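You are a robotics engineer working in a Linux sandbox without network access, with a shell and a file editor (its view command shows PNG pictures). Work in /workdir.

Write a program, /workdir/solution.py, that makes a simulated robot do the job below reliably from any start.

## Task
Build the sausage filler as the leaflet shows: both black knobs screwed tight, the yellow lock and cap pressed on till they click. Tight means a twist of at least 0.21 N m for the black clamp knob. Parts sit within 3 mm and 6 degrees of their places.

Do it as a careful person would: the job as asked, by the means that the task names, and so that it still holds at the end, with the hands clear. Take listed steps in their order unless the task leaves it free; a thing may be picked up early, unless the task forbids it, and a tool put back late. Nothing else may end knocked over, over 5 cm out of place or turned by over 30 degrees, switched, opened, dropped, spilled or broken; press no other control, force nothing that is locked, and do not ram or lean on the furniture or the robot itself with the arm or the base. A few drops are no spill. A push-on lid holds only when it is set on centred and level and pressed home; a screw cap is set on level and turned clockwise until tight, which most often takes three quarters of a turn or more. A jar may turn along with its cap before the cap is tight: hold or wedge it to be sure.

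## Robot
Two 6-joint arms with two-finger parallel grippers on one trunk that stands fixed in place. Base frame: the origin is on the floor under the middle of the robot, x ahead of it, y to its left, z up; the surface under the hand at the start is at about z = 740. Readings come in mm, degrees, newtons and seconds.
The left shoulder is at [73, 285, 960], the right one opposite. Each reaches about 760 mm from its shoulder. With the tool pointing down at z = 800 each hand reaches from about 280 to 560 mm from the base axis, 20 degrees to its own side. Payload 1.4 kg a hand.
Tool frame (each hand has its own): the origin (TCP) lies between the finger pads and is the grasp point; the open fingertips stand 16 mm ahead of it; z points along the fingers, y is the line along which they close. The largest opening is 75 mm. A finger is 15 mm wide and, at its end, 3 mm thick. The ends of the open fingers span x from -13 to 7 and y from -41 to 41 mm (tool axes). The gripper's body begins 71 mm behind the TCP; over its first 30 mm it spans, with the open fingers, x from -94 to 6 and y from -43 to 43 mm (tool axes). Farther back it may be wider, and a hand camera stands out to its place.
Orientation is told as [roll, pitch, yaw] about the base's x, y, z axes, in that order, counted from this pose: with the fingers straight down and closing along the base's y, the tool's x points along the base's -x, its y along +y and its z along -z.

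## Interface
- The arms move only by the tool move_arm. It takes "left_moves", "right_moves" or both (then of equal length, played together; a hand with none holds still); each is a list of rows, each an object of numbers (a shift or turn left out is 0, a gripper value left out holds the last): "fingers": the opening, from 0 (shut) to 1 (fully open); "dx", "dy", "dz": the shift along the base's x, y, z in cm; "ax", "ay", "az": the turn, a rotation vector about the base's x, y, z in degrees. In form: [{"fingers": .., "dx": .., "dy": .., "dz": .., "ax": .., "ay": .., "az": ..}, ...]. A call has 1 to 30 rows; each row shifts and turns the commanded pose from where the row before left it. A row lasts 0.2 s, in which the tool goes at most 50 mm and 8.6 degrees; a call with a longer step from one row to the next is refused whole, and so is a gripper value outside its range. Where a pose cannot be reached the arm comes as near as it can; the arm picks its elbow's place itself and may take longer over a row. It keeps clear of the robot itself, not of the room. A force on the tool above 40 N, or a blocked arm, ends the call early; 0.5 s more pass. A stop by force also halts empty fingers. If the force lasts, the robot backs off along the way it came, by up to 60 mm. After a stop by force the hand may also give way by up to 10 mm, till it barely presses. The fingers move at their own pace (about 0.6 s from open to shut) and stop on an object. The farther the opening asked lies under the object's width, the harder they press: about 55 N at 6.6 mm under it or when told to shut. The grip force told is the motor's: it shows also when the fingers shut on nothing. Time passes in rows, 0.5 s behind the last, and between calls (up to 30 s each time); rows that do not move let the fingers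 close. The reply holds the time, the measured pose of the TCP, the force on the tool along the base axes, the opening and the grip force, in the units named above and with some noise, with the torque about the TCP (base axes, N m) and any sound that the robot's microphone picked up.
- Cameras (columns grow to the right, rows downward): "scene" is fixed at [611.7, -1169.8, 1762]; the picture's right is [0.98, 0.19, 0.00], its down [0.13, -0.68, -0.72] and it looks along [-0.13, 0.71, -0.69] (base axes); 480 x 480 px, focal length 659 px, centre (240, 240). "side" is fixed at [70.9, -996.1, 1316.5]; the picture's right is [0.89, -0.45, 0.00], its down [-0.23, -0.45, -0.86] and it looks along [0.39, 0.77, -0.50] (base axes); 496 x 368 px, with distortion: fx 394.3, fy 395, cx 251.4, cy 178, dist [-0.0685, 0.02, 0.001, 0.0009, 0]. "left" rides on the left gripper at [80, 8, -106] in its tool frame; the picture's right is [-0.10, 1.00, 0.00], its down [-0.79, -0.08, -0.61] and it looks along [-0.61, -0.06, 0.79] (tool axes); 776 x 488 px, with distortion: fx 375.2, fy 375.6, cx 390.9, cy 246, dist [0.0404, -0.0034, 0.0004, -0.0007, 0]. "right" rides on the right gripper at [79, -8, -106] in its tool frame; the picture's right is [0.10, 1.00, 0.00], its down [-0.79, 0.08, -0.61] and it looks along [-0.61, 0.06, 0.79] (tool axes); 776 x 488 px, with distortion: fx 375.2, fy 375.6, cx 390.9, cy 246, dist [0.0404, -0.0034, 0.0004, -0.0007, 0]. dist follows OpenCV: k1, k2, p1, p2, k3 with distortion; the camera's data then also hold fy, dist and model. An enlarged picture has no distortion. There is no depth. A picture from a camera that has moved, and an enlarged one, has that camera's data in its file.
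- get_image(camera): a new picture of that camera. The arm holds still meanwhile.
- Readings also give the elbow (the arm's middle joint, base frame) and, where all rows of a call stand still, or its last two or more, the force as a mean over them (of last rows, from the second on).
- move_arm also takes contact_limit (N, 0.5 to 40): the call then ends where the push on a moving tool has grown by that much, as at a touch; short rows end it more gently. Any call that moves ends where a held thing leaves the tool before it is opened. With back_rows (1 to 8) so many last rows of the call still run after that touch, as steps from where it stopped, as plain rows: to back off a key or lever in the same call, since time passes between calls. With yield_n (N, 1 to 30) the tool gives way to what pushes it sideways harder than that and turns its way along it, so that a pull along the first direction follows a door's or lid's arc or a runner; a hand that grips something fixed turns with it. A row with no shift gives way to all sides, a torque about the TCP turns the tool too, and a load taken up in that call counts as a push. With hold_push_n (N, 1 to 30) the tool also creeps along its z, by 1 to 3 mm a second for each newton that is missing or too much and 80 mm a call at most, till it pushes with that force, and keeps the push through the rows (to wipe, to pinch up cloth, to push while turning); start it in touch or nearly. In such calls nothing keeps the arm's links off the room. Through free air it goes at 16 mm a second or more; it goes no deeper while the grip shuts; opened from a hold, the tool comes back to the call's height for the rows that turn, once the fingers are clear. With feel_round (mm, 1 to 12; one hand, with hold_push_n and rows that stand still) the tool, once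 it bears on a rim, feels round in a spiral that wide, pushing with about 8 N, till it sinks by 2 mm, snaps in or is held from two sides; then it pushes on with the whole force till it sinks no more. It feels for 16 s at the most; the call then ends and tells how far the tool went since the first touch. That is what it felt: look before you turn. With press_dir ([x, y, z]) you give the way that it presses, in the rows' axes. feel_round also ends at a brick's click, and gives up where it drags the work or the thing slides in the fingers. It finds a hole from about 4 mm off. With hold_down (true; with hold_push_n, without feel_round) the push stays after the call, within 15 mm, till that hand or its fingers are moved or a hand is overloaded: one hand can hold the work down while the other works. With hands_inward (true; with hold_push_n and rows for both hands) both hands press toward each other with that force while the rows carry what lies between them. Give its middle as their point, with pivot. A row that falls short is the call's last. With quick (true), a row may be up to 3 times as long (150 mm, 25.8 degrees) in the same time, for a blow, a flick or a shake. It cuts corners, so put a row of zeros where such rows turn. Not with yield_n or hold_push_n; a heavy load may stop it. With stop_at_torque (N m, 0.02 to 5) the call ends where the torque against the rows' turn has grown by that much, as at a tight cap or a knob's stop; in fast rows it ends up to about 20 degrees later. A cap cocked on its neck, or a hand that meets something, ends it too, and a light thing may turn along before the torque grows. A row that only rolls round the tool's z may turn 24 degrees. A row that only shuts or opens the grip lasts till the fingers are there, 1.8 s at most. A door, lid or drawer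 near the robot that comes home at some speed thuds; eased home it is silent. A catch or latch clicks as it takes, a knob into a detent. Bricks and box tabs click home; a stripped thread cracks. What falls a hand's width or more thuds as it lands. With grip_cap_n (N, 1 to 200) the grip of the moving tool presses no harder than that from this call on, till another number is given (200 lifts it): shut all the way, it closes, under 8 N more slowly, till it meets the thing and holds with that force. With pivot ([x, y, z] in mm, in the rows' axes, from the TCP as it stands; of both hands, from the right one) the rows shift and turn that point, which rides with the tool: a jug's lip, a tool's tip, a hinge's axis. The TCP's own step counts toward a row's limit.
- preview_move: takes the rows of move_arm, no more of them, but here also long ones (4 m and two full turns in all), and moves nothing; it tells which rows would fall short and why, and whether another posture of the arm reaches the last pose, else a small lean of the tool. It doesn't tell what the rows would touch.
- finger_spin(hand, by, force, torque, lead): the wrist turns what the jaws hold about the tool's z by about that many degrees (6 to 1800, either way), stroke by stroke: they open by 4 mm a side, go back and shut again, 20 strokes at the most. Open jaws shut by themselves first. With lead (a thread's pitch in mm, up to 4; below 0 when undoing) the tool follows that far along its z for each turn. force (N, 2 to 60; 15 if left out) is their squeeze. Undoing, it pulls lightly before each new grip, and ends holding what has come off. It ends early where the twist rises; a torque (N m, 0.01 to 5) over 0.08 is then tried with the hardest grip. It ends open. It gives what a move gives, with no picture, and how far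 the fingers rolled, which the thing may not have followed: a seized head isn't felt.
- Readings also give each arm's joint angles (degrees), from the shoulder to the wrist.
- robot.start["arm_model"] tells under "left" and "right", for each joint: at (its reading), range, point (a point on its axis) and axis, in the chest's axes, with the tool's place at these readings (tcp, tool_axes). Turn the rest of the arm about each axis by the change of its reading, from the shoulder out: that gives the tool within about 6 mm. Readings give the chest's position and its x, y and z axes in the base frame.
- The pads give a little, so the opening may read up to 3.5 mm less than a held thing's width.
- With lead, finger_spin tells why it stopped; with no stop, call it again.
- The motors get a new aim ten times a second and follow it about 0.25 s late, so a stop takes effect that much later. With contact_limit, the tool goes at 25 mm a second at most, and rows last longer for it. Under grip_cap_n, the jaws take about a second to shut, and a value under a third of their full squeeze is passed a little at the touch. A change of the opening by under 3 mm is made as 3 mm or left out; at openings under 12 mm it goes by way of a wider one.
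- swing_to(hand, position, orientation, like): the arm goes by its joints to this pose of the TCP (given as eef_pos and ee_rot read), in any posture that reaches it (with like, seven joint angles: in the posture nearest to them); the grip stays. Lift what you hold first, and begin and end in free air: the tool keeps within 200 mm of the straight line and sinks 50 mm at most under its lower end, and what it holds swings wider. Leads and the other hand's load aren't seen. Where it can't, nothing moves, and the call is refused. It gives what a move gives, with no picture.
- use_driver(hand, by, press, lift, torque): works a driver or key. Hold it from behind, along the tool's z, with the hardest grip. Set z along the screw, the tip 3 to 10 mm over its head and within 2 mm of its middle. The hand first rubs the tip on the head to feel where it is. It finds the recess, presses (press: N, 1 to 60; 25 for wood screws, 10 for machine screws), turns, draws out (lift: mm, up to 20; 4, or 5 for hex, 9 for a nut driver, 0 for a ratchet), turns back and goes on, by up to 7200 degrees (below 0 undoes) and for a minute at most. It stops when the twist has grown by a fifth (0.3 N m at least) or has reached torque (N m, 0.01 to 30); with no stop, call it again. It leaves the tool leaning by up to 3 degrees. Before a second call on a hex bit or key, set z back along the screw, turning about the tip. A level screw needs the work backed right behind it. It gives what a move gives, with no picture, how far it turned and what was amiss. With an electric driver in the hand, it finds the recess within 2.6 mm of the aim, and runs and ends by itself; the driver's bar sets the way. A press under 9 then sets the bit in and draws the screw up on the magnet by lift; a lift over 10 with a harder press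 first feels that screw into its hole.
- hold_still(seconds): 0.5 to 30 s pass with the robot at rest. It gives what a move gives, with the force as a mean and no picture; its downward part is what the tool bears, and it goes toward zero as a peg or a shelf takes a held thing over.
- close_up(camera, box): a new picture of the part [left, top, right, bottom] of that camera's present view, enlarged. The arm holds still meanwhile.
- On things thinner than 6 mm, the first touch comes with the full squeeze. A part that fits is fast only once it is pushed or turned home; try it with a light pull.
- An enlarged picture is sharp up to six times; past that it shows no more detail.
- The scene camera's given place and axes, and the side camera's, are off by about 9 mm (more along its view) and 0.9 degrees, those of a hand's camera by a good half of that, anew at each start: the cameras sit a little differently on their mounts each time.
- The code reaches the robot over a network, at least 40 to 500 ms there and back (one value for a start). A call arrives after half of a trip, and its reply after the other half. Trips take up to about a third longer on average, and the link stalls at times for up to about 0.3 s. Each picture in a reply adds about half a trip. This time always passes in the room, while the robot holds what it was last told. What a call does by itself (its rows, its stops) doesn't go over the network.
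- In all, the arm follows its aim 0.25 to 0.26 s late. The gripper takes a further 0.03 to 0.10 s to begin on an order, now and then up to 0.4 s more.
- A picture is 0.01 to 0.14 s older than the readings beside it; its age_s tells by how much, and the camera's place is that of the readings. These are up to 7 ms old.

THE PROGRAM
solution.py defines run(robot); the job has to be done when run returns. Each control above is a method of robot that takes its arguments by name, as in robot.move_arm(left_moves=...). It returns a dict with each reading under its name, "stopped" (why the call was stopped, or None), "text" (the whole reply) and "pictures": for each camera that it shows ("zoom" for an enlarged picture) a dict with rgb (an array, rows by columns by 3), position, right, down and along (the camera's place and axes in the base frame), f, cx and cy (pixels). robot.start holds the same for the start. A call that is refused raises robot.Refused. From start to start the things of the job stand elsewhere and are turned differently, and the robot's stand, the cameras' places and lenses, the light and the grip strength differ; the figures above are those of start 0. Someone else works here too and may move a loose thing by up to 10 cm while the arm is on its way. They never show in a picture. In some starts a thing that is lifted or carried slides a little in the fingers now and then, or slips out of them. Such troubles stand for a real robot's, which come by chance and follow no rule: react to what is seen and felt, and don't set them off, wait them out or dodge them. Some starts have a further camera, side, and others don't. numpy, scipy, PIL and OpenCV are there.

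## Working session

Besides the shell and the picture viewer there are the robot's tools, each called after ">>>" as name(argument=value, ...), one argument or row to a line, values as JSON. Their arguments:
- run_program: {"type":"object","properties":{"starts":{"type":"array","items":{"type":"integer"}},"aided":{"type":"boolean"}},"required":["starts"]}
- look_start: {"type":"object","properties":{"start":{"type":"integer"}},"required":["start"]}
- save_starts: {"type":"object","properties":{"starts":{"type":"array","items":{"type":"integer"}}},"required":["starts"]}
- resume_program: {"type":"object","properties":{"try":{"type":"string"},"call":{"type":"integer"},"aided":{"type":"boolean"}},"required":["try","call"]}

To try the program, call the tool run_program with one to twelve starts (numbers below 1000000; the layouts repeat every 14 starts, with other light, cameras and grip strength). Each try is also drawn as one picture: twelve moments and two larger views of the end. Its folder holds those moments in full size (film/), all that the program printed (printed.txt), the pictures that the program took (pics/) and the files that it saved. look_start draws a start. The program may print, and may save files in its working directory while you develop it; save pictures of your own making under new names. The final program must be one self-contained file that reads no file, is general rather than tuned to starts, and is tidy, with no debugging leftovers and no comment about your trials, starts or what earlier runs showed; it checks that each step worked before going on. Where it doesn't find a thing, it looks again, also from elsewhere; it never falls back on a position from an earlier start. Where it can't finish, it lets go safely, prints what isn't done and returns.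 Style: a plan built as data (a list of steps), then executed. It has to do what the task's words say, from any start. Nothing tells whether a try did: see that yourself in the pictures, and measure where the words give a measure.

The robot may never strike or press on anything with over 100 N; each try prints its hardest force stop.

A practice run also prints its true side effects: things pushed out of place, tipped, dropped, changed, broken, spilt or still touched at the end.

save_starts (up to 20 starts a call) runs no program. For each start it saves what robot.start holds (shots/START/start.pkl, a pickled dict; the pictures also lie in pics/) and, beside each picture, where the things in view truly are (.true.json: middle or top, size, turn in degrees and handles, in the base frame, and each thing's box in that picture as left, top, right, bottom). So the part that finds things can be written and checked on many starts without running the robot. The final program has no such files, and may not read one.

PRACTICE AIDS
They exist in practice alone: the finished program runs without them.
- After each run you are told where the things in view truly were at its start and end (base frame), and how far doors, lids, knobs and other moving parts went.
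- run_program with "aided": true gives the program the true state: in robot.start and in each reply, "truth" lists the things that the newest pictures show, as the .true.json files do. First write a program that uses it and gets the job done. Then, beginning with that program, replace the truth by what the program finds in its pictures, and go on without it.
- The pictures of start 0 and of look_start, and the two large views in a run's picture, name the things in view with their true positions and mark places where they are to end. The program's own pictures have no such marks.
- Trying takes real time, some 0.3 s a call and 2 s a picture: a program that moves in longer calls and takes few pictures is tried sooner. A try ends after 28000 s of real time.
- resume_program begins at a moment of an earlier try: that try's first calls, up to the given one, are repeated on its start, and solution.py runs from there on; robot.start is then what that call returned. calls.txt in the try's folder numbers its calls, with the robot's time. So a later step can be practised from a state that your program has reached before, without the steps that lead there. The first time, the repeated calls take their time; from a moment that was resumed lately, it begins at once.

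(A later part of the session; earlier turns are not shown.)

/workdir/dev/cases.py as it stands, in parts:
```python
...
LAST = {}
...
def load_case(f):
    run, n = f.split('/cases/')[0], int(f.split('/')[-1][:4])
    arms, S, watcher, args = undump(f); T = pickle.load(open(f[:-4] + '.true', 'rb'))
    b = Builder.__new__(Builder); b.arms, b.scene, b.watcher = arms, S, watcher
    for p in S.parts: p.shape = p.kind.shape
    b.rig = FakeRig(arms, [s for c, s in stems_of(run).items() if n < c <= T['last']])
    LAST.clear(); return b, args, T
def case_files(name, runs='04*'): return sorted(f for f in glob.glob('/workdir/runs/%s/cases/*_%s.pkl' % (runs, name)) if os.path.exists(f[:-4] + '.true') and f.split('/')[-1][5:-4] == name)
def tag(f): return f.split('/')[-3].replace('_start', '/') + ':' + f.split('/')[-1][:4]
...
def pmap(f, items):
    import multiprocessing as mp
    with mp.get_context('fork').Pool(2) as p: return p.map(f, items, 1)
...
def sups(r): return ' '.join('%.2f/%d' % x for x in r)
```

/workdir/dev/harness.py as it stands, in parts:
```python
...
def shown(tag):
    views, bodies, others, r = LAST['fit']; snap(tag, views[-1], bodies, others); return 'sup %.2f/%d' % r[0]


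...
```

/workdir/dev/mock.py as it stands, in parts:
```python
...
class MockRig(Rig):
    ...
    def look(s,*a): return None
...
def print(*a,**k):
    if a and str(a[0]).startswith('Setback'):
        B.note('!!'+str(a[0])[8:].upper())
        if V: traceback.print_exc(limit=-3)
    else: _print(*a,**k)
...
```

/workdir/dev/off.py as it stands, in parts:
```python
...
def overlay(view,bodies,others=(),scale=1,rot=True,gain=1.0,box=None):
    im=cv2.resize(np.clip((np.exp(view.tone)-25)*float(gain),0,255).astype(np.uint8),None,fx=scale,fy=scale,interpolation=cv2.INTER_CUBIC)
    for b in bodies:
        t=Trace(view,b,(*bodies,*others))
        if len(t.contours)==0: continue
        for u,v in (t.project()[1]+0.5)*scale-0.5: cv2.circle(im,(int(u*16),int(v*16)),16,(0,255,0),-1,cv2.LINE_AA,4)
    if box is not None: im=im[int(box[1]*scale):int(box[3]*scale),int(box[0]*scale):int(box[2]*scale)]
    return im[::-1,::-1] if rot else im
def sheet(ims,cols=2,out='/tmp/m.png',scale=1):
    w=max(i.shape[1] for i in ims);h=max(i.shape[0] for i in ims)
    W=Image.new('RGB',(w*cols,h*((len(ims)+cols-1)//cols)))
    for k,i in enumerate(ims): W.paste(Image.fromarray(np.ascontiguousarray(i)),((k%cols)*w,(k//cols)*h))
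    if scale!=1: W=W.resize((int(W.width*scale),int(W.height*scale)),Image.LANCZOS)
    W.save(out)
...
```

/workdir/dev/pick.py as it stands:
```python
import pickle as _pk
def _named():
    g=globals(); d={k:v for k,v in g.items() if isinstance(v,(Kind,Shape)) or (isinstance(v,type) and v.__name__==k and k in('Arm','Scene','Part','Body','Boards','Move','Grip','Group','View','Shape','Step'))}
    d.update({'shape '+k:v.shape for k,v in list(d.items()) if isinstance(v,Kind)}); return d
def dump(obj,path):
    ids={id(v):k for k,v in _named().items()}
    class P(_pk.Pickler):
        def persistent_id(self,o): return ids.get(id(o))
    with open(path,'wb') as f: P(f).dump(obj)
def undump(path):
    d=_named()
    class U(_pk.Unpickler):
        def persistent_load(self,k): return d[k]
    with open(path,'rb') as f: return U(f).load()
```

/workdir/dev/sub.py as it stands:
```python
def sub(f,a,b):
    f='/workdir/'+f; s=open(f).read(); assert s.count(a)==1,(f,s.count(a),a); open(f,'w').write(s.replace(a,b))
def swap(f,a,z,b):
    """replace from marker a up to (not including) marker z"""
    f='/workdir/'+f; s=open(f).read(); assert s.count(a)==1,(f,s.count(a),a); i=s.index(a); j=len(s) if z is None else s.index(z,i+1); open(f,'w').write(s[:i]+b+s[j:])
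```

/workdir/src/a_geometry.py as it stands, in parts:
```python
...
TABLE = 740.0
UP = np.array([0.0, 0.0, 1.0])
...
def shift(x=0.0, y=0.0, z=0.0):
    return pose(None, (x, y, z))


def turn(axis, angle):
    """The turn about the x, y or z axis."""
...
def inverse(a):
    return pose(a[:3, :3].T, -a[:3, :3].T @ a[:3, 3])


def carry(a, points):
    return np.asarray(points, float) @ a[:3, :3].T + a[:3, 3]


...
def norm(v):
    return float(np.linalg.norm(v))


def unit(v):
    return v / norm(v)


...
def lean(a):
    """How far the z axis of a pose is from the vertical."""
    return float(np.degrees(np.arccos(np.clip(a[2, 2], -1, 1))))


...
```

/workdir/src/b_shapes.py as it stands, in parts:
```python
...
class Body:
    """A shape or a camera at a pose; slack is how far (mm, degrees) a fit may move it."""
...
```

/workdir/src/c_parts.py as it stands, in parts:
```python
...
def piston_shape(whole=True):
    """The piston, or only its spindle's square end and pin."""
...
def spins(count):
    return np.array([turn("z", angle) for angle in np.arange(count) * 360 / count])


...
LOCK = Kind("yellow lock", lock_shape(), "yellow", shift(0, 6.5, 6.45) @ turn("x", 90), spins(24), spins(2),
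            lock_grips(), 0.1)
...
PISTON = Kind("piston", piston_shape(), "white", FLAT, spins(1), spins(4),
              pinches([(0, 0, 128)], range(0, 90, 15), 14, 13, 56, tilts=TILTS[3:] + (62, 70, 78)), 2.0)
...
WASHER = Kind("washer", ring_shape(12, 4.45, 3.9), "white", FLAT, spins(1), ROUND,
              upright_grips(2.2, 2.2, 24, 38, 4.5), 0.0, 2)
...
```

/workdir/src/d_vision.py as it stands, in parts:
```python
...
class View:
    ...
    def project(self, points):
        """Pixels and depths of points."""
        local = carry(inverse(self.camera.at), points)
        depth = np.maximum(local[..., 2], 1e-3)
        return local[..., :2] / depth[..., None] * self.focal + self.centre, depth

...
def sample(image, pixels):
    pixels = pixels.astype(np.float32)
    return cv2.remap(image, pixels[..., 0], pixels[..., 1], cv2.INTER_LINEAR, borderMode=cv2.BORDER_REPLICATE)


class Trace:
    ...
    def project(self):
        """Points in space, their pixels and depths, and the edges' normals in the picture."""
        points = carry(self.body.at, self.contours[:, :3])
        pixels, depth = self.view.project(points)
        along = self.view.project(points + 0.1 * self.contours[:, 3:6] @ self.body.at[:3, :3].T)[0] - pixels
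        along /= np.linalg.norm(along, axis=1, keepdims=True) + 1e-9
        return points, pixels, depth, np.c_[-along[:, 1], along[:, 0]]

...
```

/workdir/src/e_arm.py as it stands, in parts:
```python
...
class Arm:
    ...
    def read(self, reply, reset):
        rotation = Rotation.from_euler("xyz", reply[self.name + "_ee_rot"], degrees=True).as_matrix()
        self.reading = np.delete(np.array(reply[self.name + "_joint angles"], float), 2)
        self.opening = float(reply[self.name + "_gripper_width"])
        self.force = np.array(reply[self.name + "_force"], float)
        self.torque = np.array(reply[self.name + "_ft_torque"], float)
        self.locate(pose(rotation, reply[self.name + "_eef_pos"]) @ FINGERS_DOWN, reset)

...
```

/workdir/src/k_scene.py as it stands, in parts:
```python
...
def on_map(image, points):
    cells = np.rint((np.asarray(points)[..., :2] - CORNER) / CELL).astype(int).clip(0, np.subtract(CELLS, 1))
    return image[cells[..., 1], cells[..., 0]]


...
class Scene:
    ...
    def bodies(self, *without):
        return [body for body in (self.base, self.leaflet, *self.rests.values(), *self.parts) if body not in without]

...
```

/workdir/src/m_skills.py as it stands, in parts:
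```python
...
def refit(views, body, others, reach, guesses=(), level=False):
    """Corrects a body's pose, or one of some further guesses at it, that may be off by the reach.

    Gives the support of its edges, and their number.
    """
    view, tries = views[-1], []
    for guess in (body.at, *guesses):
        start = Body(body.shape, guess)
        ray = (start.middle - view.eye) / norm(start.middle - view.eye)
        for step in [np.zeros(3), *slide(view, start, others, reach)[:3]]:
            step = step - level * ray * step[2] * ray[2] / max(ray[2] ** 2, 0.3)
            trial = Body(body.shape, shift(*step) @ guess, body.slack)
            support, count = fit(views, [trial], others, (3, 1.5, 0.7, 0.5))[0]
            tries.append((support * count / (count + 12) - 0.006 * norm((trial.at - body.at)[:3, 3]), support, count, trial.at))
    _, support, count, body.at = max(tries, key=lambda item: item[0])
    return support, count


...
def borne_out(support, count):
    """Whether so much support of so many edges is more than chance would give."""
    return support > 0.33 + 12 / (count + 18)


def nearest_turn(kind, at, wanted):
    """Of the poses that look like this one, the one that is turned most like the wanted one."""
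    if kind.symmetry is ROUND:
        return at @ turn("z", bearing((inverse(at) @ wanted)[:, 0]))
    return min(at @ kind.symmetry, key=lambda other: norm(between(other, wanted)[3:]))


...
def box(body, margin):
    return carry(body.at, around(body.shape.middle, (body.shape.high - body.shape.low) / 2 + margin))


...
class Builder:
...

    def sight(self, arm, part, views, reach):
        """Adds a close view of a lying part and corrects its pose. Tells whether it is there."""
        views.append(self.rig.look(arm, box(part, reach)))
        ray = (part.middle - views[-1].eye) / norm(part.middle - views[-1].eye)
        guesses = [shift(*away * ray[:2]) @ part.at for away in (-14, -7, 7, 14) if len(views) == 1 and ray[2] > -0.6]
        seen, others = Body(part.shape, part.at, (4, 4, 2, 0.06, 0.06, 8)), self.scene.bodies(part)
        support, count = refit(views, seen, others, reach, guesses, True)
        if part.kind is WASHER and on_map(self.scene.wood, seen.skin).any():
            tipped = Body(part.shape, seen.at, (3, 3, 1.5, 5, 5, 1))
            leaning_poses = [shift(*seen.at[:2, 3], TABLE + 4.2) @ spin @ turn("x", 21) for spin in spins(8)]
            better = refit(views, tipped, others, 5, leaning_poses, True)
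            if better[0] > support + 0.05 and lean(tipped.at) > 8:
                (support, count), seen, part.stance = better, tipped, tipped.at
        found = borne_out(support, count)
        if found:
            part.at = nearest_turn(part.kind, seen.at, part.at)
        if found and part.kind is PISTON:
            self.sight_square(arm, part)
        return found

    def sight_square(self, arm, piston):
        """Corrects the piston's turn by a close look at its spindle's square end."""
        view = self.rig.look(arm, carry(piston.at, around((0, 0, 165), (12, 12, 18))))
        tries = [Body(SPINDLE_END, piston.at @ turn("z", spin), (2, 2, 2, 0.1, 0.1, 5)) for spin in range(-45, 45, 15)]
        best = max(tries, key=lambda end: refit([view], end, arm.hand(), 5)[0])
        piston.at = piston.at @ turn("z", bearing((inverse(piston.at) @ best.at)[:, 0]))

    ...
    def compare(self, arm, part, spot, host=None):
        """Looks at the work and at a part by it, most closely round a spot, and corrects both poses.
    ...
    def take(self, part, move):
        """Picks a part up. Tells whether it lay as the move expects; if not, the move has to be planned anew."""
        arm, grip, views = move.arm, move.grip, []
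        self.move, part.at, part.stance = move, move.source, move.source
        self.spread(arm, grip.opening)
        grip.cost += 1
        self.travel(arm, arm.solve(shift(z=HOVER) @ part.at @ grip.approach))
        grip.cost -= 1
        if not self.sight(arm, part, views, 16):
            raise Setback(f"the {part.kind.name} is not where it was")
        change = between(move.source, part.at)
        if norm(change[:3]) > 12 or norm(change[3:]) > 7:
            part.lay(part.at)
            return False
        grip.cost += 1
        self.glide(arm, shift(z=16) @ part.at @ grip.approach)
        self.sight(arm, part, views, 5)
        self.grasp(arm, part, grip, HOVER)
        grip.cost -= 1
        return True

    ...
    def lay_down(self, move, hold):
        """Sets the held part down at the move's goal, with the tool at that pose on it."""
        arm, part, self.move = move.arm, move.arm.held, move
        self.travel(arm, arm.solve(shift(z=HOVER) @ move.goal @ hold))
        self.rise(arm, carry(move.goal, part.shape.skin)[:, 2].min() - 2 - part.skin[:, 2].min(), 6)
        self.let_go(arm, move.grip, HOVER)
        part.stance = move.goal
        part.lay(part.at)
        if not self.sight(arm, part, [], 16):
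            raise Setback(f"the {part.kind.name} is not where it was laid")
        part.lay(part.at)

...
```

```bash
cd /workdir && export OMP_NUM_THREADS=1 OPENBLAS_NUM_THREADS=1 && cat > /tmp/e1.py <<'EOF'
exec(open('/workdir/dev/sub.py').read())
swap('src/m_skills.py', '    def sight(self, arm, part, views, reach):', '    def sight_square(', '''    def sight(self, arm, part, reach):
        """Corrects a lying part's pose by a close view. Tells whether it is there."""
        view = self.rig.look(arm, box(part, reach))
        ray = unit(part.middle - view.eye)
        guesses = [shift(*away * ray[:2]) @ part.at for away in (-14, -7, 7, 14) if reach > 10 and ray[2] > -0.6]
        if part.kind is LOCK and reach > 10:
            guesses += [at @ shift(z=20) @ turn("y", 180) for at in (part.at, *guesses)]
        seen, others = Body(part.shape, part.at, (4, 4, 2, 0.06, 0.06, 8)), self.scene.bodies(part)
        support, count = refit([view], seen, others, reach, guesses, True)
        if part.kind is WASHER and on_map(self.scene.wood, seen.skin).any():
            tipped = Body(part.shape, seen.at, (3, 3, 1.5, 5, 5, 1))
            leaning_poses = [shift(*seen.at[:2, 3], TABLE + 4.2) @ spin @ turn("x", 21) for spin in spins(8)]
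            better = refit([view], tipped, others, 5, leaning_poses, True)
            if better[0] > support + 0.05 and lean(tipped.at) > 8:
                support, count = better
                seen.at = part.stance = nearest_turn(WASHER, tipped.at, part.at)
        found = borne_out(support, count)
        if found:
            part.at = seen.at
        if found and part.kind is PISTON:
            self.sight_square(arm, part)
        return found

''')
sub('src/m_skills.py', '0.006 * norm((trial.at - body.at)[:3, 3])', '0.006 * norm(trial.middle - body.middle)')
sub('src/m_skills.py', 'ray = (start.middle - view.eye) / norm(start.middle - view.eye)', 'ray = unit(start.middle - view.eye)')
sub('src/m_skills.py', 'arm, grip, views = move.arm, move.grip, []', 'arm, grip = move.arm, move.grip')
sub('src/m_skills.py', 'self.sight(arm, part, views, 16)', 'self.sight(arm, part, 16)')
sub('src/m_skills.py', 'self.sight(arm, part, views, 5)', 'self.sight(arm, part, 5)')
sub('src/m_skills.py', 'self.sight(arm, part, [], 16)', 'self.sight(arm, part, 16)')
EOF
python3 /tmp/e1.py && cat > /tmp/s1.py <<'EOF'
exec(open('/workdir/dev/cases.py').read())
R = pmap(one_sight, case_files('sight')); pickle.dump(R, open('/tmp/sight.pkl', 'wb'))
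for k in sorted({(r['kind'], r['reach']) for r in R}):
    some = [r for r in R if (r['kind'], r['reach']) == k]; e = np.array([r['e'] for r in some])
    print('%-12s %2d n=%2d rms %s max %s sup %s cpu %.1f' % (*k, len(some), np.sqrt((e ** 2).mean(0)), np.abs(e).max(0), np.percentile([r['sup'][0][0] * 100 for r in some], (0, 10, 50)).astype(int), np.mean([r['cpu'] for r in some])))
for r in R:
    if np.abs(r['e']).max() > 3 or not r['ok'] or r['sup'][0][0] < 0.6: print(tag(r['f']), r['kind'], r['reach'], r['ok'], r['e0'], r['e'], sups(r['sup'][:1]), 'tilt %.0f' % r['tilt'], r['yaw'])
EOF
time python3 /tmp/s1.py
```

```text
barrel        5 n= 6 rms [3.6 3.8 1.1] max [7.2 7.4 1.7] sup [76 78 83] cpu 0.1
barrel       16 n= 8 rms [3.  4.3 1.6] max [7.  6.7 3. ] sup [80 81 85] cpu 0.1
black knob    5 n=11 rms [1.5 3.2 2.3] max [3.  6.  4.2] sup [92 95 96] cpu 0.1
black knob   16 n=18 rms [14.5  3.6  2.4] max [61.4  7.5  4.5] sup [18 90 92] cpu 0.1
blue ring     5 n= 6 rms [2.2 3.1 1.3] max [3.5 4.8 2.2] sup [84 85 86] cpu 0.1
blue ring    16 n= 6 rms [2.4 2.6 1.2] max [3.7 3.8 2.3] sup [84 85 88] cpu 0.4
hand wheel    5 n= 3 rms [5.5 5.2 3.1] max [8.5 6.3 3.9] sup [85 85 87] cpu 0.1
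hand wheel   16 n= 4 rms [4.6 4.9 3.2] max [8.3 7.  4.3] sup [79 80 85] cpu 0.1
nozzle        5 n=14 rms [1.6 3.3 1.3] max [2.9 6.2 2.9] sup [75 80 85] cpu 0.1
nozzle       16 n=20 rms [1.5 3.7 1.6] max [2.9 7.2 4.1] sup [66 82 86] cpu 0.2
piston        5 n= 4 rms [6.3 2.7 1.3] max [8.7 5.1 1.8] sup [51 52 56] cpu 0.5
piston       16 n=12 rms [6.6 2.9 1. ] max [10.2  4.8  1.8] sup [48 51 57] cpu 0.7
red bridge    5 n= 3 rms [2.3 5.1 1. ] max [3.7 5.9 1.3] sup [85 86 88] cpu 0.1
red bridge   16 n= 3 rms [2.1 4.5 1.1] max [3.6 5.2 1.4] sup [85 86 91] cpu 0.1
washer        5 n=13 rms [1.6 3.1 0.6] max [3.6 5.7 1.2] sup [94 96 97] cpu 0.1
washer       16 n=20 rms [1.5 3.3 0.6] max [3.6 5.4 1.1] sup [90 93 95] cpu 0.1
yellow cap    5 n= 4 rms [0.6 3.3 0.7] max [0.9 5.1 1.2] sup [97 97 98] cpu 0.1
yellow cap   16 n= 6 rms [0.5 3.6 0.6] max [0.8 5.3 1.1] sup [96 96 96] cpu 0.1
yellow lock   5 n=17 rms [2.1 2.2 1.3] max [4.8 5.3 3.2] sup [55 81 94] cpu 0.1
yellow lock  16 n=26 rms [15.2  6.8  1.1] max [77.1 33.1  2.5] sup [ 0 84 88] cpu 0.3
041/1:0078 yellow lock 5 True [ 1.2 -3.1 -0.3] [ 1.  -3.2 -0.7] 0.67/130 tilt 10 (-178, 2.0)
041/1:0088 yellow lock 16 True [ 1.7 -1.2  0.5] [-0.1  3.2 -0.9] 0.91/130 tilt 10 (15, 14.0)
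041/1:0184 nozzle 16 True [ 1.1  3.6 -0.1] [1.6 3.5 0. ] 0.91/87 tilt 30 (-178, -178.0)
041/1:0188 nozzle 16 True [ 1.6  3.5 -0. ] [0.5 4.5 0.5] 0.86/126 tilt 16 (-178, -178.0)
041/1:0190 nozzle 5 True [0.5 4.5 0.5] [0.5 4.5 0.4] 0.88/138 tilt 15 (-178, -178.0)
041/1:0232 yellow lock 5 True [-0.2 -2.4  1. ] [-1.5  3.1  1.1] 0.55/116 tilt 26 (-165, 14.0)
041/12:0059 black knob 16 True [-2.7 -1.7  2.5] [ 0.9 -3.9  1.9] 0.94/125 tilt 11 (0, -161.0)
041/12:0061 black knob 5 True [ 0.9 -3.9  1.8] [ 0.6 -3.9  1.8] 0.97/122 tilt 10 (0, -161.0)
041/12:0072 black knob 16 True [ 0.3 -5.9  2.5] [-0.1 -5.7  2.2] 0.93/124 tilt 10 (-18, -179.0)
041/12:0075 barrel 16 True [ 0.4 -2.8  0. ] [ 1.6 -3.1 -1.3] 0.96/136 tilt 18 (15, -177.0)
041/12:0087 barrel 16 True [-0.3 -7.4 -0. ] [-1.8 -6.   1.6] 0.83/131 tilt 19 (-49, 120.0)
041/12:0104 nozzle 16 True [-1.4 -1.6 -0.1] [ 1.8 -4.3  2.8] 0.82/105 tilt 40 (99, 99.0)
041/12:0106 nozzle 5 True [ 1.8 -4.2  2.8] [ 1.6 -4.   2.5] 0.87/94 tilt 42 (99, 99.0)
041/12:0121 nozzle 16 True [ 1.2 -4.1 -0.1] [-1.1 -3.7 -0.3] 0.83/111 tilt 40 (-2, -1.0)
041/12:0124 hand wheel 16 True [-2.5 -4.4 -0. ] [-2.5 -7.   2. ] 0.88/267 tilt 26 (-32, 58.0)
041/12:0126 hand wheel 5 True [-2.5 -7.   1.9] [-2.3 -6.3  1.5] 0.89/247 tilt 26 (-32, 58.0)
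041/12:0142 washer 16 True [-1.9 -4.3 -0.1] [-1.9 -5.4  0.8] 0.99/108 tilt 9 (-30, 58.0)
041/12:0144 washer 5 True [-1.9 -5.4  0.9] [-1.6 -5.7  0.9] 0.99/108 tilt 10 (-30, 58.0)
041/12:0154 washer 16 True [-0.6 -4.7 -0. ] [-0.5 -4.9  0.8] 0.96/108 tilt 10 (-7, 81.0)
041/12:0158 nozzle 5 True [-2.4 -2.8  1.7] [-2.4 -3.5  1.6] 0.85/137 tilt 34 (-2, -1.0)
041/12:0348 barrel 16 True [-1.8 -6.   0. ] [-2.  -6.7  1.7] 0.87/136 tilt 18 (-49, 120.0)
041/12:0350 barrel 5 True [-2.  -6.7  1.6] [-2.9 -7.4  1.3] 0.84/136 tilt 18 (-49, 120.0)
041/12:0390 piston 16 True [ 0.2 -0.6  0.3] [ 3.7  0.2 -0.2] 0.66/85 tilt 46 (-24, 157.0)
041/12:0393 piston 16 True [3.7 0.2 0.3] [ 2.1 -3.1  1.2] 0.78/79 tilt 47 (-23, 157.0)
041/12:0396 piston 5 True [ 2.  -3.2  1.2] [ 3.6 -1.1 -0.4] 0.65/93 tilt 46 (-23, 157.0)
041/12:0487 red bridge 16 True [-1.  -3.5 -0.3] [ 0.1 -5.2  1.4] 0.91/134 tilt 18 (-86, -86.0)
041/12:0489 red bridge 5 True [ 0.1 -5.2  1.4] [-0.6 -4.9  1.3] 0.86/140 tilt 18 (-86, -86.0)
041/12:0543 washer 16 True [-0.5 -4.9 -0. ] [-0.1 -5.   0.7] 0.97/107 tilt 17 (-7, 81.0)
041/12:0545 washer 5 True [-0.1 -5.   0.7] [-0.3 -4.7  0.5] 0.98/107 tilt 18 (-7, 81.0)
041/12:0616 black knob 16 True [-0.1 -5.7  2.5] [ 0.1 -6.   2.4] 0.94/123 tilt 18 (-18, -179.0)
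041/12:0618 black knob 5 True [ 0.1 -6.   2.4] [ 0.2 -5.5  2.3] 0.97/123 tilt 18 (-18, -179.0)
041/12:0789 black knob 16 False [-61.4   7.5   2.5] [-61.4   7.5   2.5] 0.18/123 tilt 34 (-30, 178.0)
041/2:0122 yellow lock 16 True [1.3 0.2 0.4] [4.8 1.  1.1] 0.89/104 tilt 36 (-4, -4.0)
041/2:0124 yellow lock 5 True [4.9 1.  1.1] [4.1 0.8 0.8] 0.99/93 tilt 36 (-4, -4.0)
041/2:0171 blue ring 16 True [-0.7  4.5 -0.1] [ 2.9  3.8 -2.3] 0.89/216 tilt 34 (0, -61.0)
041/2:0203 barrel 16 True [ 5.1 -1.6 -0. ] [ 7.  -4.9  2. ] 0.82/108 tilt 47 (0, 122.0)
041/2:0205 barrel 5 True [ 6.9 -5.   2.1] [ 7.2 -4.6  1.7] 0.76/112 tilt 47 (-2, 122.0)
041/2:0237 piston 16 True [2.2 3.2 0.3] [ 8.5 -0.9  1.3] 0.59/75 tilt 54 (-4, 86.0)
041/2:0240 piston 5 True [ 8.4 -0.9  1.2] [ 8.7 -1.   1.4] 0.59/85 tilt 53 (-5, 86.0)
041/2:0291 red bridge 16 True [-4.5 -2.  -0.3] [-3.6 -3.5  0.6] 0.92/112 tilt 11 (60, -120.0)
041/2:0293 red bridge 5 True [-3.6 -3.5  0.6] [-3.7 -4.4  0. ] 0.91/114 tilt 10 (60, -120.0)
041/2:0346 washer 16 True [-1.2 -2.6 -0.1] [-2.  -4.4  0.6] 0.97/107 tilt 18 (-15, -70.0)
041/2:0348 washer 5 True [-2.  -4.3  0.6] [-2.1 -4.   0.5] 0.98/107 tilt 18 (-15, -70.0)
041/2:0386 washer 16 True [-1.8  2.7 -0.1] [-3.6  3.4  1. ] 0.93/110 tilt 11 (-75, -176.0)
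041/2:0388 washer 5 True [-3.6  3.5  1. ] [-3.6  2.5  0.9] 0.99/109 tilt 12 (-75, -176.0)
041/2:0420 black knob 16 True [ 2.2 -4.6  2.5] [ 0.9 -4.9  2.5] 0.95/123 tilt 18 (0, -161.0)
041/2:0422 black knob 5 True [ 0.9 -4.9  2.5] [ 0.5 -4.2  2.4] 0.97/123 tilt 18 (0, -161.0)
041/2:0565 black knob 16 True [-2.3  0.   2.5] [-3.2  1.1  2.5] 0.93/106 tilt 20 (90, -174.0)
041/2:0567 black knob 5 True [-3.2  1.1  2.5] [-3.   0.6  2.7] 0.93/127 tilt 19 (90, -174.0)
041/2:0585 black knob 16 True [0.6 0.8 2.5] [2.3 3.1 2.3] 0.92/125 tilt 11 (74, 152.0)
041/2:0587 black knob 5 True [2.2 3.1 2.2] [1.4 3.4 1.8] 0.96/122 tilt 11 (74, 152.0)
041/2:0723 hand wheel 16 True [-6.6 -0.9 -0.1] [-8.3 -2.7  4.3] 0.79/280 tilt 19 (-63, 117.0)
041/2:0725 hand wheel 5 True [-8.4 -2.7  4.3] [-8.5 -2.   3.9] 0.85/253 tilt 18 (-63, 117.0)
041/2:0818 yellow cap 16 True [ 0.3 -4.4  0.4] [-0.4 -5.3 -0.2] 0.97/66 tilt 18 (-15, -60.0)
041/2:0820 yellow cap 5 True [-0.4 -5.3 -0.2] [-0.9 -5.1  0.3] 0.98/66 tilt 18 (-15, -60.0)
041/20:0075 black knob 16 True [-0.2  0.7  2.5] [1.  0.6 3.6] 0.92/122 tilt 10 (64, -36.0)
041/20:0091 nozzle 16 True [-1.4 -5.3 -0.1] [-0.8 -4.7  1.8] 0.88/129 tilt 4 (57, 56.0)
041/20:0106 washer 16 True [ 0.7 -3.1 -0. ] [ 0.8 -3.6  0.7] 0.97/107 tilt 10 (6, -46.0)
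041/20:0122 nozzle 16 True [-0.7 -4.7 -0.1] [-1.6 -3.1  1.3] 0.86/132 tilt 7 (57, 56.0)
041/20:0124 nozzle 5 True [-1.6 -3.1  1.4] [-2.2 -3.8  1.7] 0.85/130 tilt 7 (57, 56.0)
041/20:0166 yellow lock 5 True [-0.4 -0.  -2.4] [-0.1  0.2 -3.2] 0.92/111 tilt 0 (-128, -128.0)
041/20:0231 blue ring 16 True [ 1.5  4.3 -0.1] [2.3 3.2 0.8] 0.88/216 tilt 34 (15, -107.0)
041/20:0233 blue ring 5 True [2.3 3.2 0.8] [1.6 4.8 0.2] 0.86/204 tilt 34 (15, -107.0)
041/3:0088 nozzle 16 True [-2.2  5.2 -0.1] [2.9 4.2 4.1] 0.92/99 tilt 41 (-24, -23.0)
041/3:0135 yellow lock 16 False [-77.1 -33.1   0.5] [-77.1 -33.1   0.5] 0.00/130 tilt 34 (-10, -10.0)
041/3:0170 yellow lock 16 True [0.8 2.8 0.5] [3.1 1.  0.3] 0.88/128 tilt 47 (-11, -10.0)
041/3:0172 yellow lock 5 True [3.  1.  0.2] [3.4 3.  0.1] 0.95/132 tilt 47 (-10, -10.0)
041/3:0185 yellow lock 16 True [1.6 6.2 0.4] [ 1.7  6.  -0.5] 0.92/130 tilt 47 (38, 38.0)
041/3:0188 yellow lock 16 True [1.7 5.9 0.4] [-1.9  5.1 -0.2] 0.90/123 tilt 26 (38, 38.0)
041/3:0190 yellow lock 5 True [-1.9  5.1 -0.1] [-1.9  5.3 -0.5] 0.92/130 tilt 26 (38, 38.0)
041/3:0241 blue ring 16 True [ 0.   0.2 -0. ] [ 3.7  1.6 -0.6] 0.84/215 tilt 41 (-15, -92.0)
041/3:0243 blue ring 5 True [ 3.7  1.6 -0.7] [ 3.5  2.5 -1.1] 0.85/192 tilt 41 (-15, -92.0)
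041/3:0321 piston 16 True [ 3.1 -3.4  0.2] [ 6.6 -2.7 -0.8] 0.52/135 tilt 26 (-39, -39.0)
041/3:0324 piston 16 True [ 6.6 -2.7  0.2] [ 6.3 -4.8 -0.9] 0.59/128 tilt 26 (-38, -39.0)
041/3:0327 piston 5 True [ 6.3 -4.9 -0.9] [ 6.1 -5.1 -1. ] 0.52/158 tilt 26 (-39, -39.0)
041/3:0398 red bridge 16 True [-0.  -3.4 -0.3] [-0.8 -4.7  1. ] 0.86/133 tilt 24 (85, -95.0)
041/3:0400 red bridge 5 True [-0.8 -4.7  1. ] [-1.4 -5.9  1.1] 0.88/111 tilt 24 (85, -95.0)
041/3:0453 washer 16 True [-0.5 -3.5 -0.1] [-1.9 -4.7  1.1] 0.99/108 tilt 18 (-30, -95.0)
041/3:0455 washer 5 True [-1.8 -4.7  1.1] [-2.4 -5.2  1.2] 0.99/106 tilt 18 (-30, -95.0)
041/3:0533 black knob 16 True [ 0.6 -4.3  2.5] [ 0.3 -5.5  4.5] 0.92/123 tilt 25 (0, -21.0)
041/3:0535 black knob 5 True [ 0.3 -5.6  4.4] [-0.7 -6.   4.2] 0.97/123 tilt 25 (0, -21.0)
041/3:0854 hand wheel 16 True [-0.1 -4.8 -0.1] [-2.9 -5.9  3.3] 0.86/275 tilt 18 (-4, 86.0)
041/3:0856 hand wheel 5 True [-3.  -6.   3.3] [-3.8 -6.2  3.3] 0.88/248 tilt 18 (-4, 86.0)
041/3:0901 yellow cap 16 True [-1.2 -3.1  0.4] [-0.4 -4.4 -0.2] 0.97/65 tilt 18 (-15, 120.0)
041/3:0903 yellow cap 5 True [-0.4 -4.4 -0.2] [-0.8 -4.3  0.2] 0.98/65 tilt 18 (-15, 120.0)
041/4:0196 nozzle 16 True [-1.1  3.1 -0. ] [-1.6  3.8  1.1] 0.88/131 tilt 4 (117, 117.0)
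041/4:0198 nozzle 5 True [-1.6  3.8  1. ] [-1.4  3.4  0.7] 0.89/123 tilt 3 (117, 117.0)
041/4:0291 blue ring 16 True [-2.1  0.7 -0.1] [ 1.9  3.1 -1.6] 0.88/216 tilt 34 (30, -89.0)
041/4:0293 blue ring 5 True [ 1.9  3.  -1.6] [ 1.7  3.4 -1.9] 0.85/203 tilt 34 (30, -89.0)
041/4:0327 barrel 16 True [ 0.1  1.7 -0. ] [ 0.3  3.3 -0.3] 0.88/129 tilt 26 (31, 14.0)
041/4:0366 piston 16 True [-1.1  1.4  0.2] [0.3 1.3 0.4] 0.52/88 tilt 47 (23, 23.0)
041/4:0369 piston 16 True [0.3 1.3 0.2] [10.2  3.2  1.8] 0.56/93 tilt 46 (-113, 23.0)
041/4:0372 piston 16 True [10.2  3.2  0.2] [7.2 4.1 1.2] 0.48/79 tilt 53 (-70, 23.0)
041/4:0375 piston 16 True [7.2 4.1 0.2] [8.  2.9 0.4] 0.60/82 tilt 52 (-53, 23.0)
041/4:0378 piston 16 True [8.  2.9 0.2] [9.2 2.2 1. ] 0.57/80 tilt 53 (-87, 23.0)
041/4:0381 piston 16 True [9.2 2.2 0.3] [4.6 4.3 0.5] 0.64/80 tilt 53 (20, 23.0)
041/4:0415 piston 16 True [4.6 4.3 0.3] [5.  0.9 1. ] 0.51/80 tilt 53 (-68, 23.0)
041/4:0418 piston 5 True [5.  0.9 0.9] [5.6 0.5 1.8] 0.55/88 tilt 53 (-68, 23.0)
041/8:0058 nozzle 16 True [ 2.5 -3.6 -0.1] [-1.7 -3.6  0.1] 0.87/132 tilt 6 (135, 135.0)
041/8:0060 nozzle 5 True [-1.8 -3.6  0.1] [-1.7 -3.7  0. ] 0.87/131 tilt 6 (135, 135.0)
041/8:0120 washer 16 True [-0.5 -3.2 -0. ] [ 0.8 -3.6  0.7] 0.99/108 tilt 9 (-23, 178.0)
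041/8:0139 nozzle 5 True [-1.7 -2.8  0.3] [-1.5 -3.4  0.5] 0.88/131 tilt 6 (117, 117.0)
041/8:0182 yellow lock 16 True [-2.5  1.4  0.4] [-4.7  1.   2.5] 0.90/116 tilt 26 (60, 60.0)
041/8:0184 yellow lock 5 True [-4.7  1.   2.5] [-4.8  1.   2.8] 0.96/117 tilt 26 (60, 60.0)
041/9:0069 yellow cap 16 True [ 0.7 -5.3  0.4] [ 0.2 -4.5  0.2] 0.96/66 tilt 10 (-18, 140.0)
041/9:0084 black knob 16 True [-0.1 -4.3  2.5] [ 0.2 -4.5  2.5] 0.91/123 tilt 10 (-21, 162.0)
041/9:0121 barrel 16 True [-3.4 -4.   0. ] [ 0.7 -5.   3. ] 0.81/109 tilt 41 (-23, -6.0)
041/9:0136 nozzle 16 True [-2.1 -5.8 -0. ] [-1.2 -7.2  3.4] 0.87/90 tilt 25 (-140, -140.0)
041/9:0152 washer 16 True [-1.4 -3.9 -0. ] [-0.4 -3.5  0.7] 0.98/108 tilt 9 (-11, 12.0)
041/9:0182 nozzle 16 True [-1.3 -7.2 -0.1] [-0.9 -6.4 -0.2] 0.67/150 tilt 16 (-140, -140.0)
041/9:0184 nozzle 5 True [-0.9 -6.4 -0.2] [-1.4 -6.2  0.3] 0.76/151 tilt 16 (-140, -140.0)
real	0m22.916s
user	0m41.708s
sys	0m1.686s
```

```bash
cd /workdir && export OMP_NUM_THREADS=1 OPENBLAS_NUM_THREADS=1 && cat > /tmp/p1.py <<'EOF'
exec(open('/workdir/dev/cases.py').read())
ims=[]
for f in ('041_start4/cases/0418_sight.pkl','041_start3/cases/0327_sight.pkl'):
    b,args,T=load_case('/workdir/runs/'+f); arm,part=args[:2]; v=b.rig.look(arm); ims.append(overlay(v,[Body(part.shape,shift(z=500)@part.at)],gain=1.2))
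f=[f for f in case_files('compare','041_start4') if int(f.split('/')[-1][:4])>430][2]
b,args,T=load_case(f); b.compare(*args); views,bodies,others,r=LAST['fit']
ims+=[cv2.resize(overlay(v,bodies,others,gain=1.2),(776,488)) for v in views]
sheet(ims,2,scale=0.9)
EOF
python3 /tmp/p1.py
```

```text
(no output)
```

View /tmp/m.png

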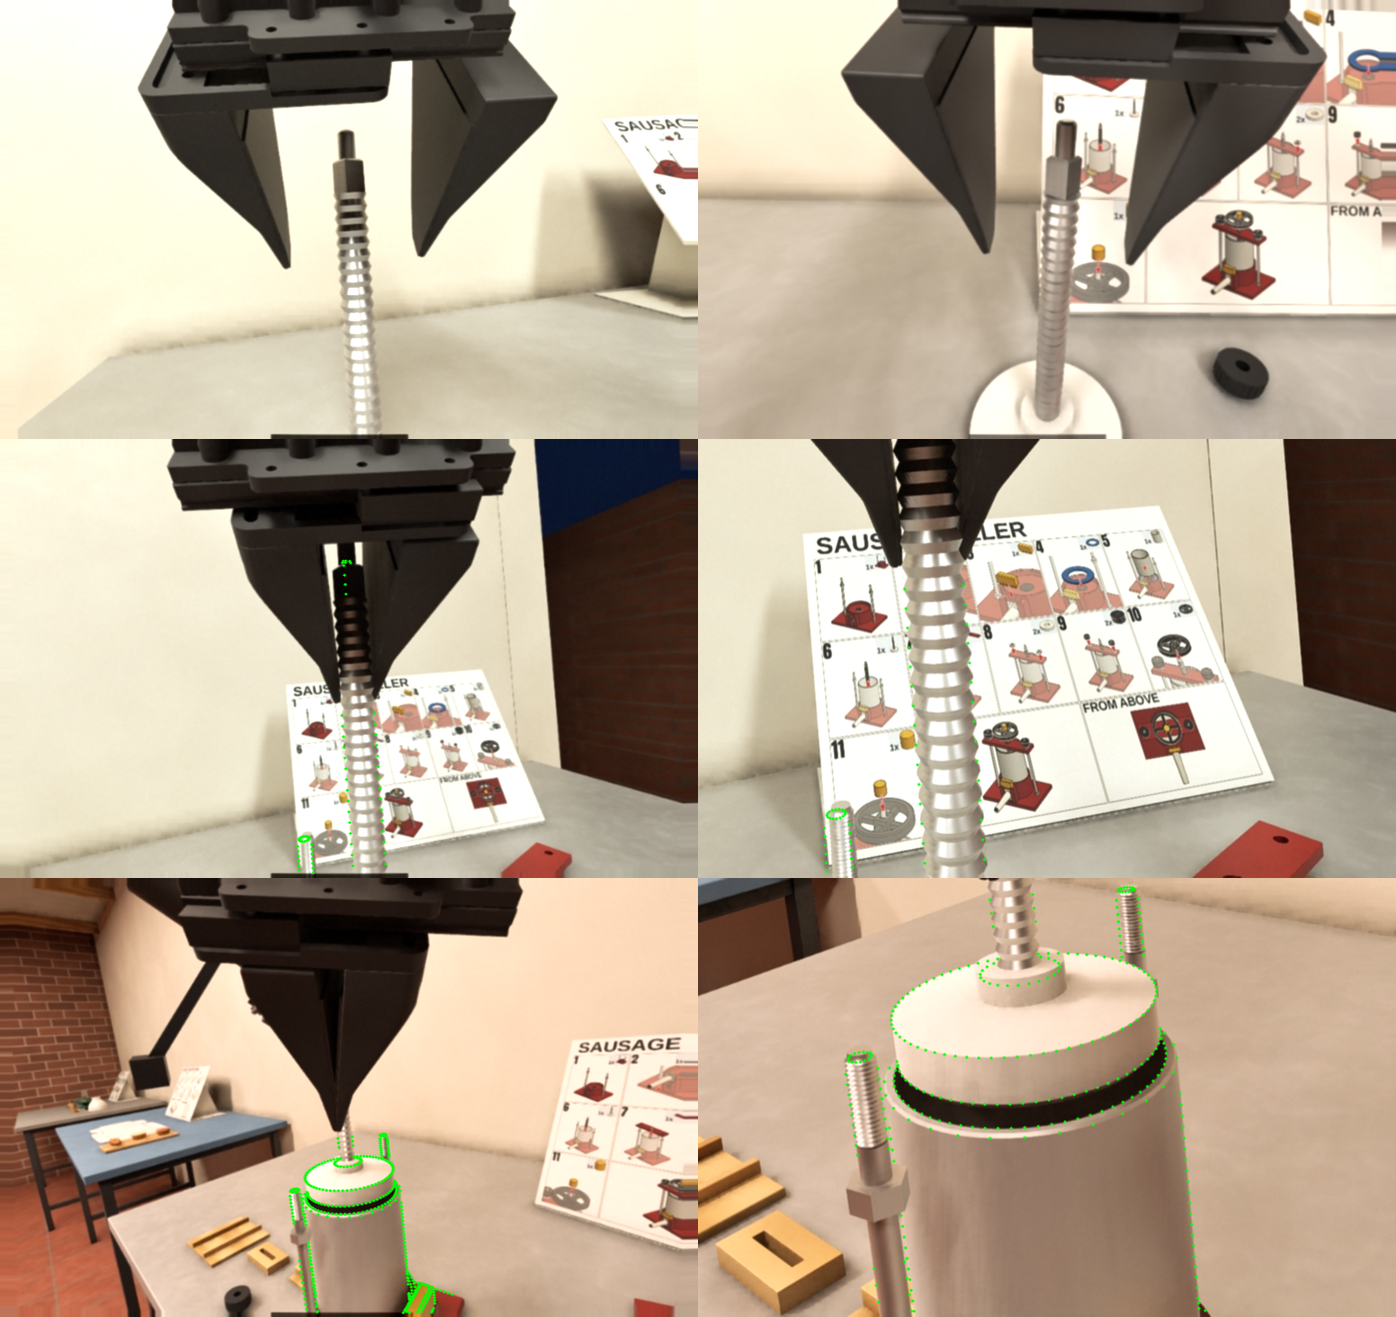

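```bash
cd /workdir && export OMP_NUM_THREADS=1 OPENBLAS_NUM_THREADS=1 && cat > /tmp/p2.py <<'EOF'
exec(open('/workdir/dev/cases.py').read())
# rectify the spindle's silhouette in close views to read its profile
f=[f for f in case_files('compare','041_start4') if int(f.split('/')[-1][:4])>430][2]
b,args,T=load_case(f); arm,part=args[:2]; b.rig.look(arm); v=b.rig.look(arm)
ims=[]
def flat(v,at,z0,z1):
    eye=carry(inverse(at),v.eye); side=unit(np.array([-eye[1],eye[0],0]))
    zs=np.arange(z1,z0,-0.1); xs=np.arange(-10,10,0.1)
    P=carry(at,xs[None,:,None]*side+zs[:,None,None]*UP)
    return np.clip(np.exp(sample(v.tone,v.project(P)[0]))-25,0,255).astype(np.uint8)
print(part.middle-T['abs'])
ims.append(flat(v,part.at,60,140))
for f in ('041_start4/cases/0418_sight.pkl','041_start3/cases/0327_sight.pkl','041_start12/cases/0396_sight.pkl','041_start2/cases/0240_sight.pkl'):
    b,args,T=load_case('/workdir/runs/'+f); arm,part=args[:2]; b.sight(arm,part,5); v=b.rig.look(arm,0); ims.append(flat(v,part.at,102,182))
for im in ims:
    im[::100,:12]=(255,0,0); im[::8,[35,165]]=(0,255,0)
sheet(ims,5,scale=1.2)
EOF
python3 /tmp/p2.py
```

```text
[ 6.7 -1.7 -1.6]
```

View /tmp/m.png

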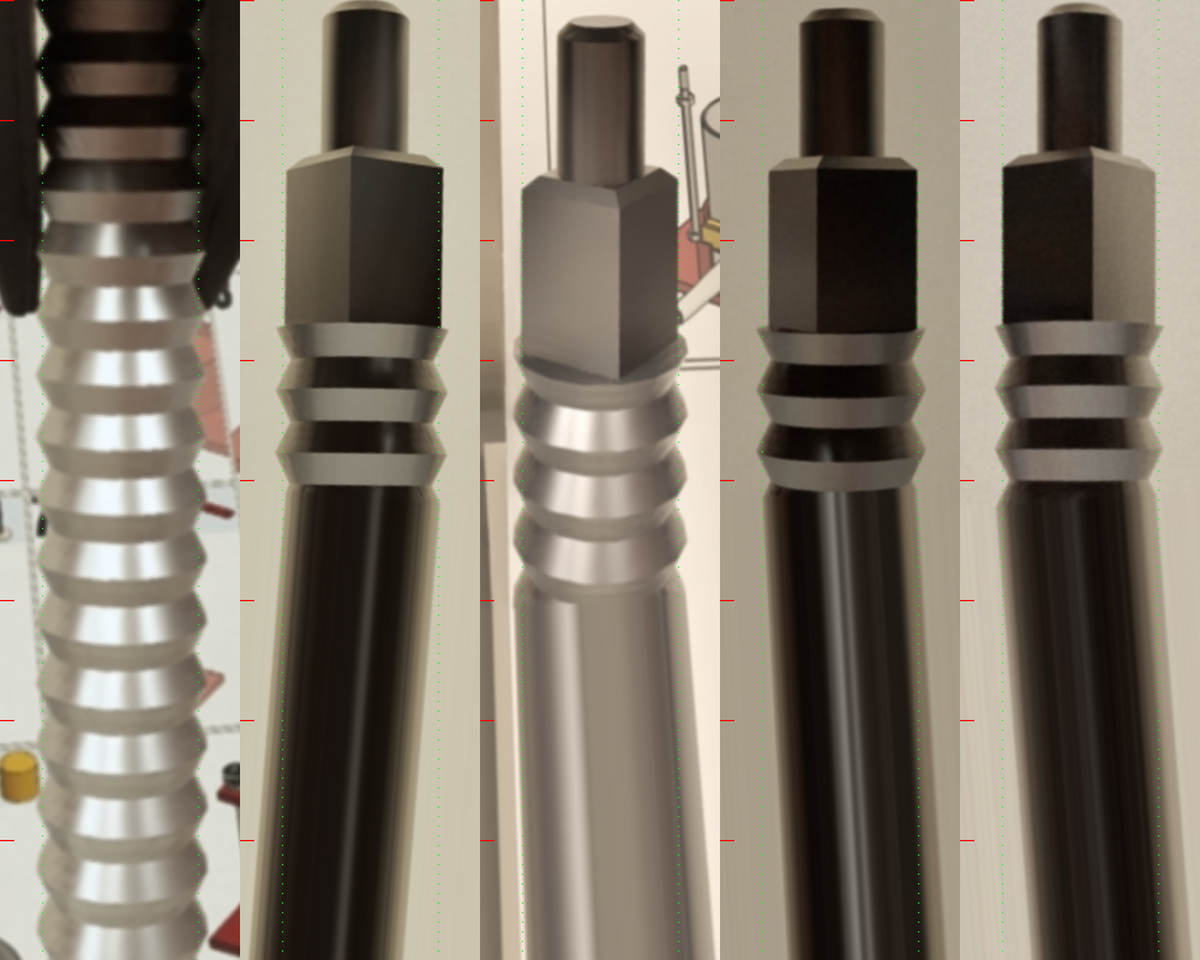

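```bash
cd /workdir && export OMP_NUM_THREADS=1 OPENBLAS_NUM_THREADS=1 && cat > /tmp/p3.py <<'EOF'
exec(open('/workdir/dev/cases.py').read())
def is_piston(f): return undump(f)[3][1].kind is PISTON
C=[f for f in case_files('compare') if is_piston(f)]; C=[f for f in C if 'start4' not in f]+[f for f in C if 'start4' in f][::3]
S=[f for f in case_files('sight') if is_piston(f)]
def make(walls,edges=()):
    sh=piston_shape(); sh.walls=[sh.walls[0],*walls]; sh.edges=np.vstack([sh.edges,*edges]); return sh
V={'6.55':make([(0,0,27,150,6.55,6.55)]),'5.95':make([(0,0,27,150,5.95,5.95)]),'none':make([]),
   'two':make([(0,0,27,90,5.95,5.95),(0,0,90,150,5.95,5.95)])}
for name,sh in V.items():
    PISTON.shape=sh
    R=pmap(one_compare,C); print(name,'cmp',' '.join('%s%s'%(r['e'].round(1),'' if r['ok'] else 'x') for r in R).replace('  ',' '))
    R=pmap(one_sight,S); print(name,'sight x',np.array([r['e'][0] for r in R]).round(0), 'sup %.2f'%np.mean([r['sup'][0][0] for r in R]))
print([tag(f)[4:] for f in C]); print([tag(f)[4:6] for f in S])
EOF
python3 /tmp/p3.py
```

```text
6.55 cmp [-1.2 2.8 1.9] [-1.5 1.9 1.5] [ 1.8 3.5 -0.7] [-0.9 2.  0.9] [-2.7 2.7 1.9] [ 0.  0.5 -0.5] [-0.2 0.3 0.6] [-1.1 1.8 1.7] [-1.2 0.3 -2.1] [-0.5 -0.4 0.1] [-0.2 -0.3 0.9] [-0.5 -1.3 0.4] [-2.4 -1.7 2.9] [ 0.3 -0.9 -0.7] [-2.3 -1.7 1.6] [-1.1 -1.8 2.4] [-10.  -4.7  5.9] [-9.2 -3.5 5.7] [-7.9 -1.8 5. ]
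6.55 sight x [ 4.  2.  4.  8.  9.  7.  6.  6.  0. 10.  7.  8.  9.  5.  5.  6.] sup 0.58
5.95 cmp [-0.8 2.4 1.6] [-1.5 1.8 1.4] [4.1 7.2 3.9] [-0.9 2.1 0.9] [-1.  1.3 0.5] [ 6. 11.4 -2.3] [-0.4 0.3 0.7] [-1.1 1.9 1.8] [ 1.3 2.2 -1.4] [-0.4 -0.5 0.1] [-0.2 -0.3 0.9] [-0.5 -1.4 0.4] [-2.3 -1.7 2.8] [ 0.6 -1.2 -0.5] [-2.5 -2.  1.7] [-2.9 -3.  3.5] [-10.  -4.2  9. ] [-8.9 -3.4 5.7] [-8. -2.  5.1]
5.95 sight x [-2.  1.  2. 10.  8.  7.  6.  6.  3. -3. 10.  6. 10.  8.  4.  5.] sup 0.65
none cmp [-0.8 2.4 1.6] [-1.5 1.8 1.4] [4.1 7.2 3.9] [-0.9 2.1 0.9] [-1.  1.3 0.5] [ 6. 11.4 -2.3] [-0.4 0.3 0.7] [-1.1 1.9 1.8] [ 1.3 2.2 -1.4] [-0.4 -0.5 0.1] [-0.2 -0.3 0.9] [-0.5 -1.4 0.4] [-2.3 -1.7 2.8] [ 0.6 -1.2 -0.5] [-2.5 -2.  1.7] [-2.9 -3.  3.5] [-10.  -4.2  9. ] [-8.9 -3.4 5.7] [-8. -2.  5.1]
none sight x [-2.  1.  2. 10.  8.  7.  6.  6.  3. -3. 10.  6. 10.  8.  4.  5.] sup 0.65
two cmp [-0.8 2.4 1.6] [-1.5 1.8 1.4] [4.1 7.2 3.9] [-0.9 2.1 0.9] [-1.  1.3 0.5] [ 6. 11.4 -2.3] [-0.4 0.3 0.7] [-1.1 1.9 1.8] [ 1.3 2.2 -1.4] [-0.4 -0.5 0.1] [-0.2 -0.3 0.9] [-0.5 -1.4 0.4] [-2.3 -1.7 2.8] [ 0.6 -1.2 -0.5] [-2.5 -2.  1.7] [-2.9 -3.  3.5] [-10.  -4.2  9. ] [-8.9 -3.4 5.7] [-8. -2.  5.1]
two sight x [-2.  1.  2. 10.  8.  7.  6.  6.  3. -3. 10.  6. 10.  8.  4.  5.] sup 0.65
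['12:0409', '12:0415', '12:0439', '12:0449', '12:0459', '12:0479', '2:0254', '2:0260', '2:0283', '3:0339', '3:0348', '3:0357', '3:0366', '3:0390', '4:0430', '4:0460', '4:0503', '4:0557', '4:0611']
['12', '12', '12', '2:', '2:', '3:', '3:', '3:', '4:', '4:', '4:', '4:', '4:', '4:', '4:', '4:']
```

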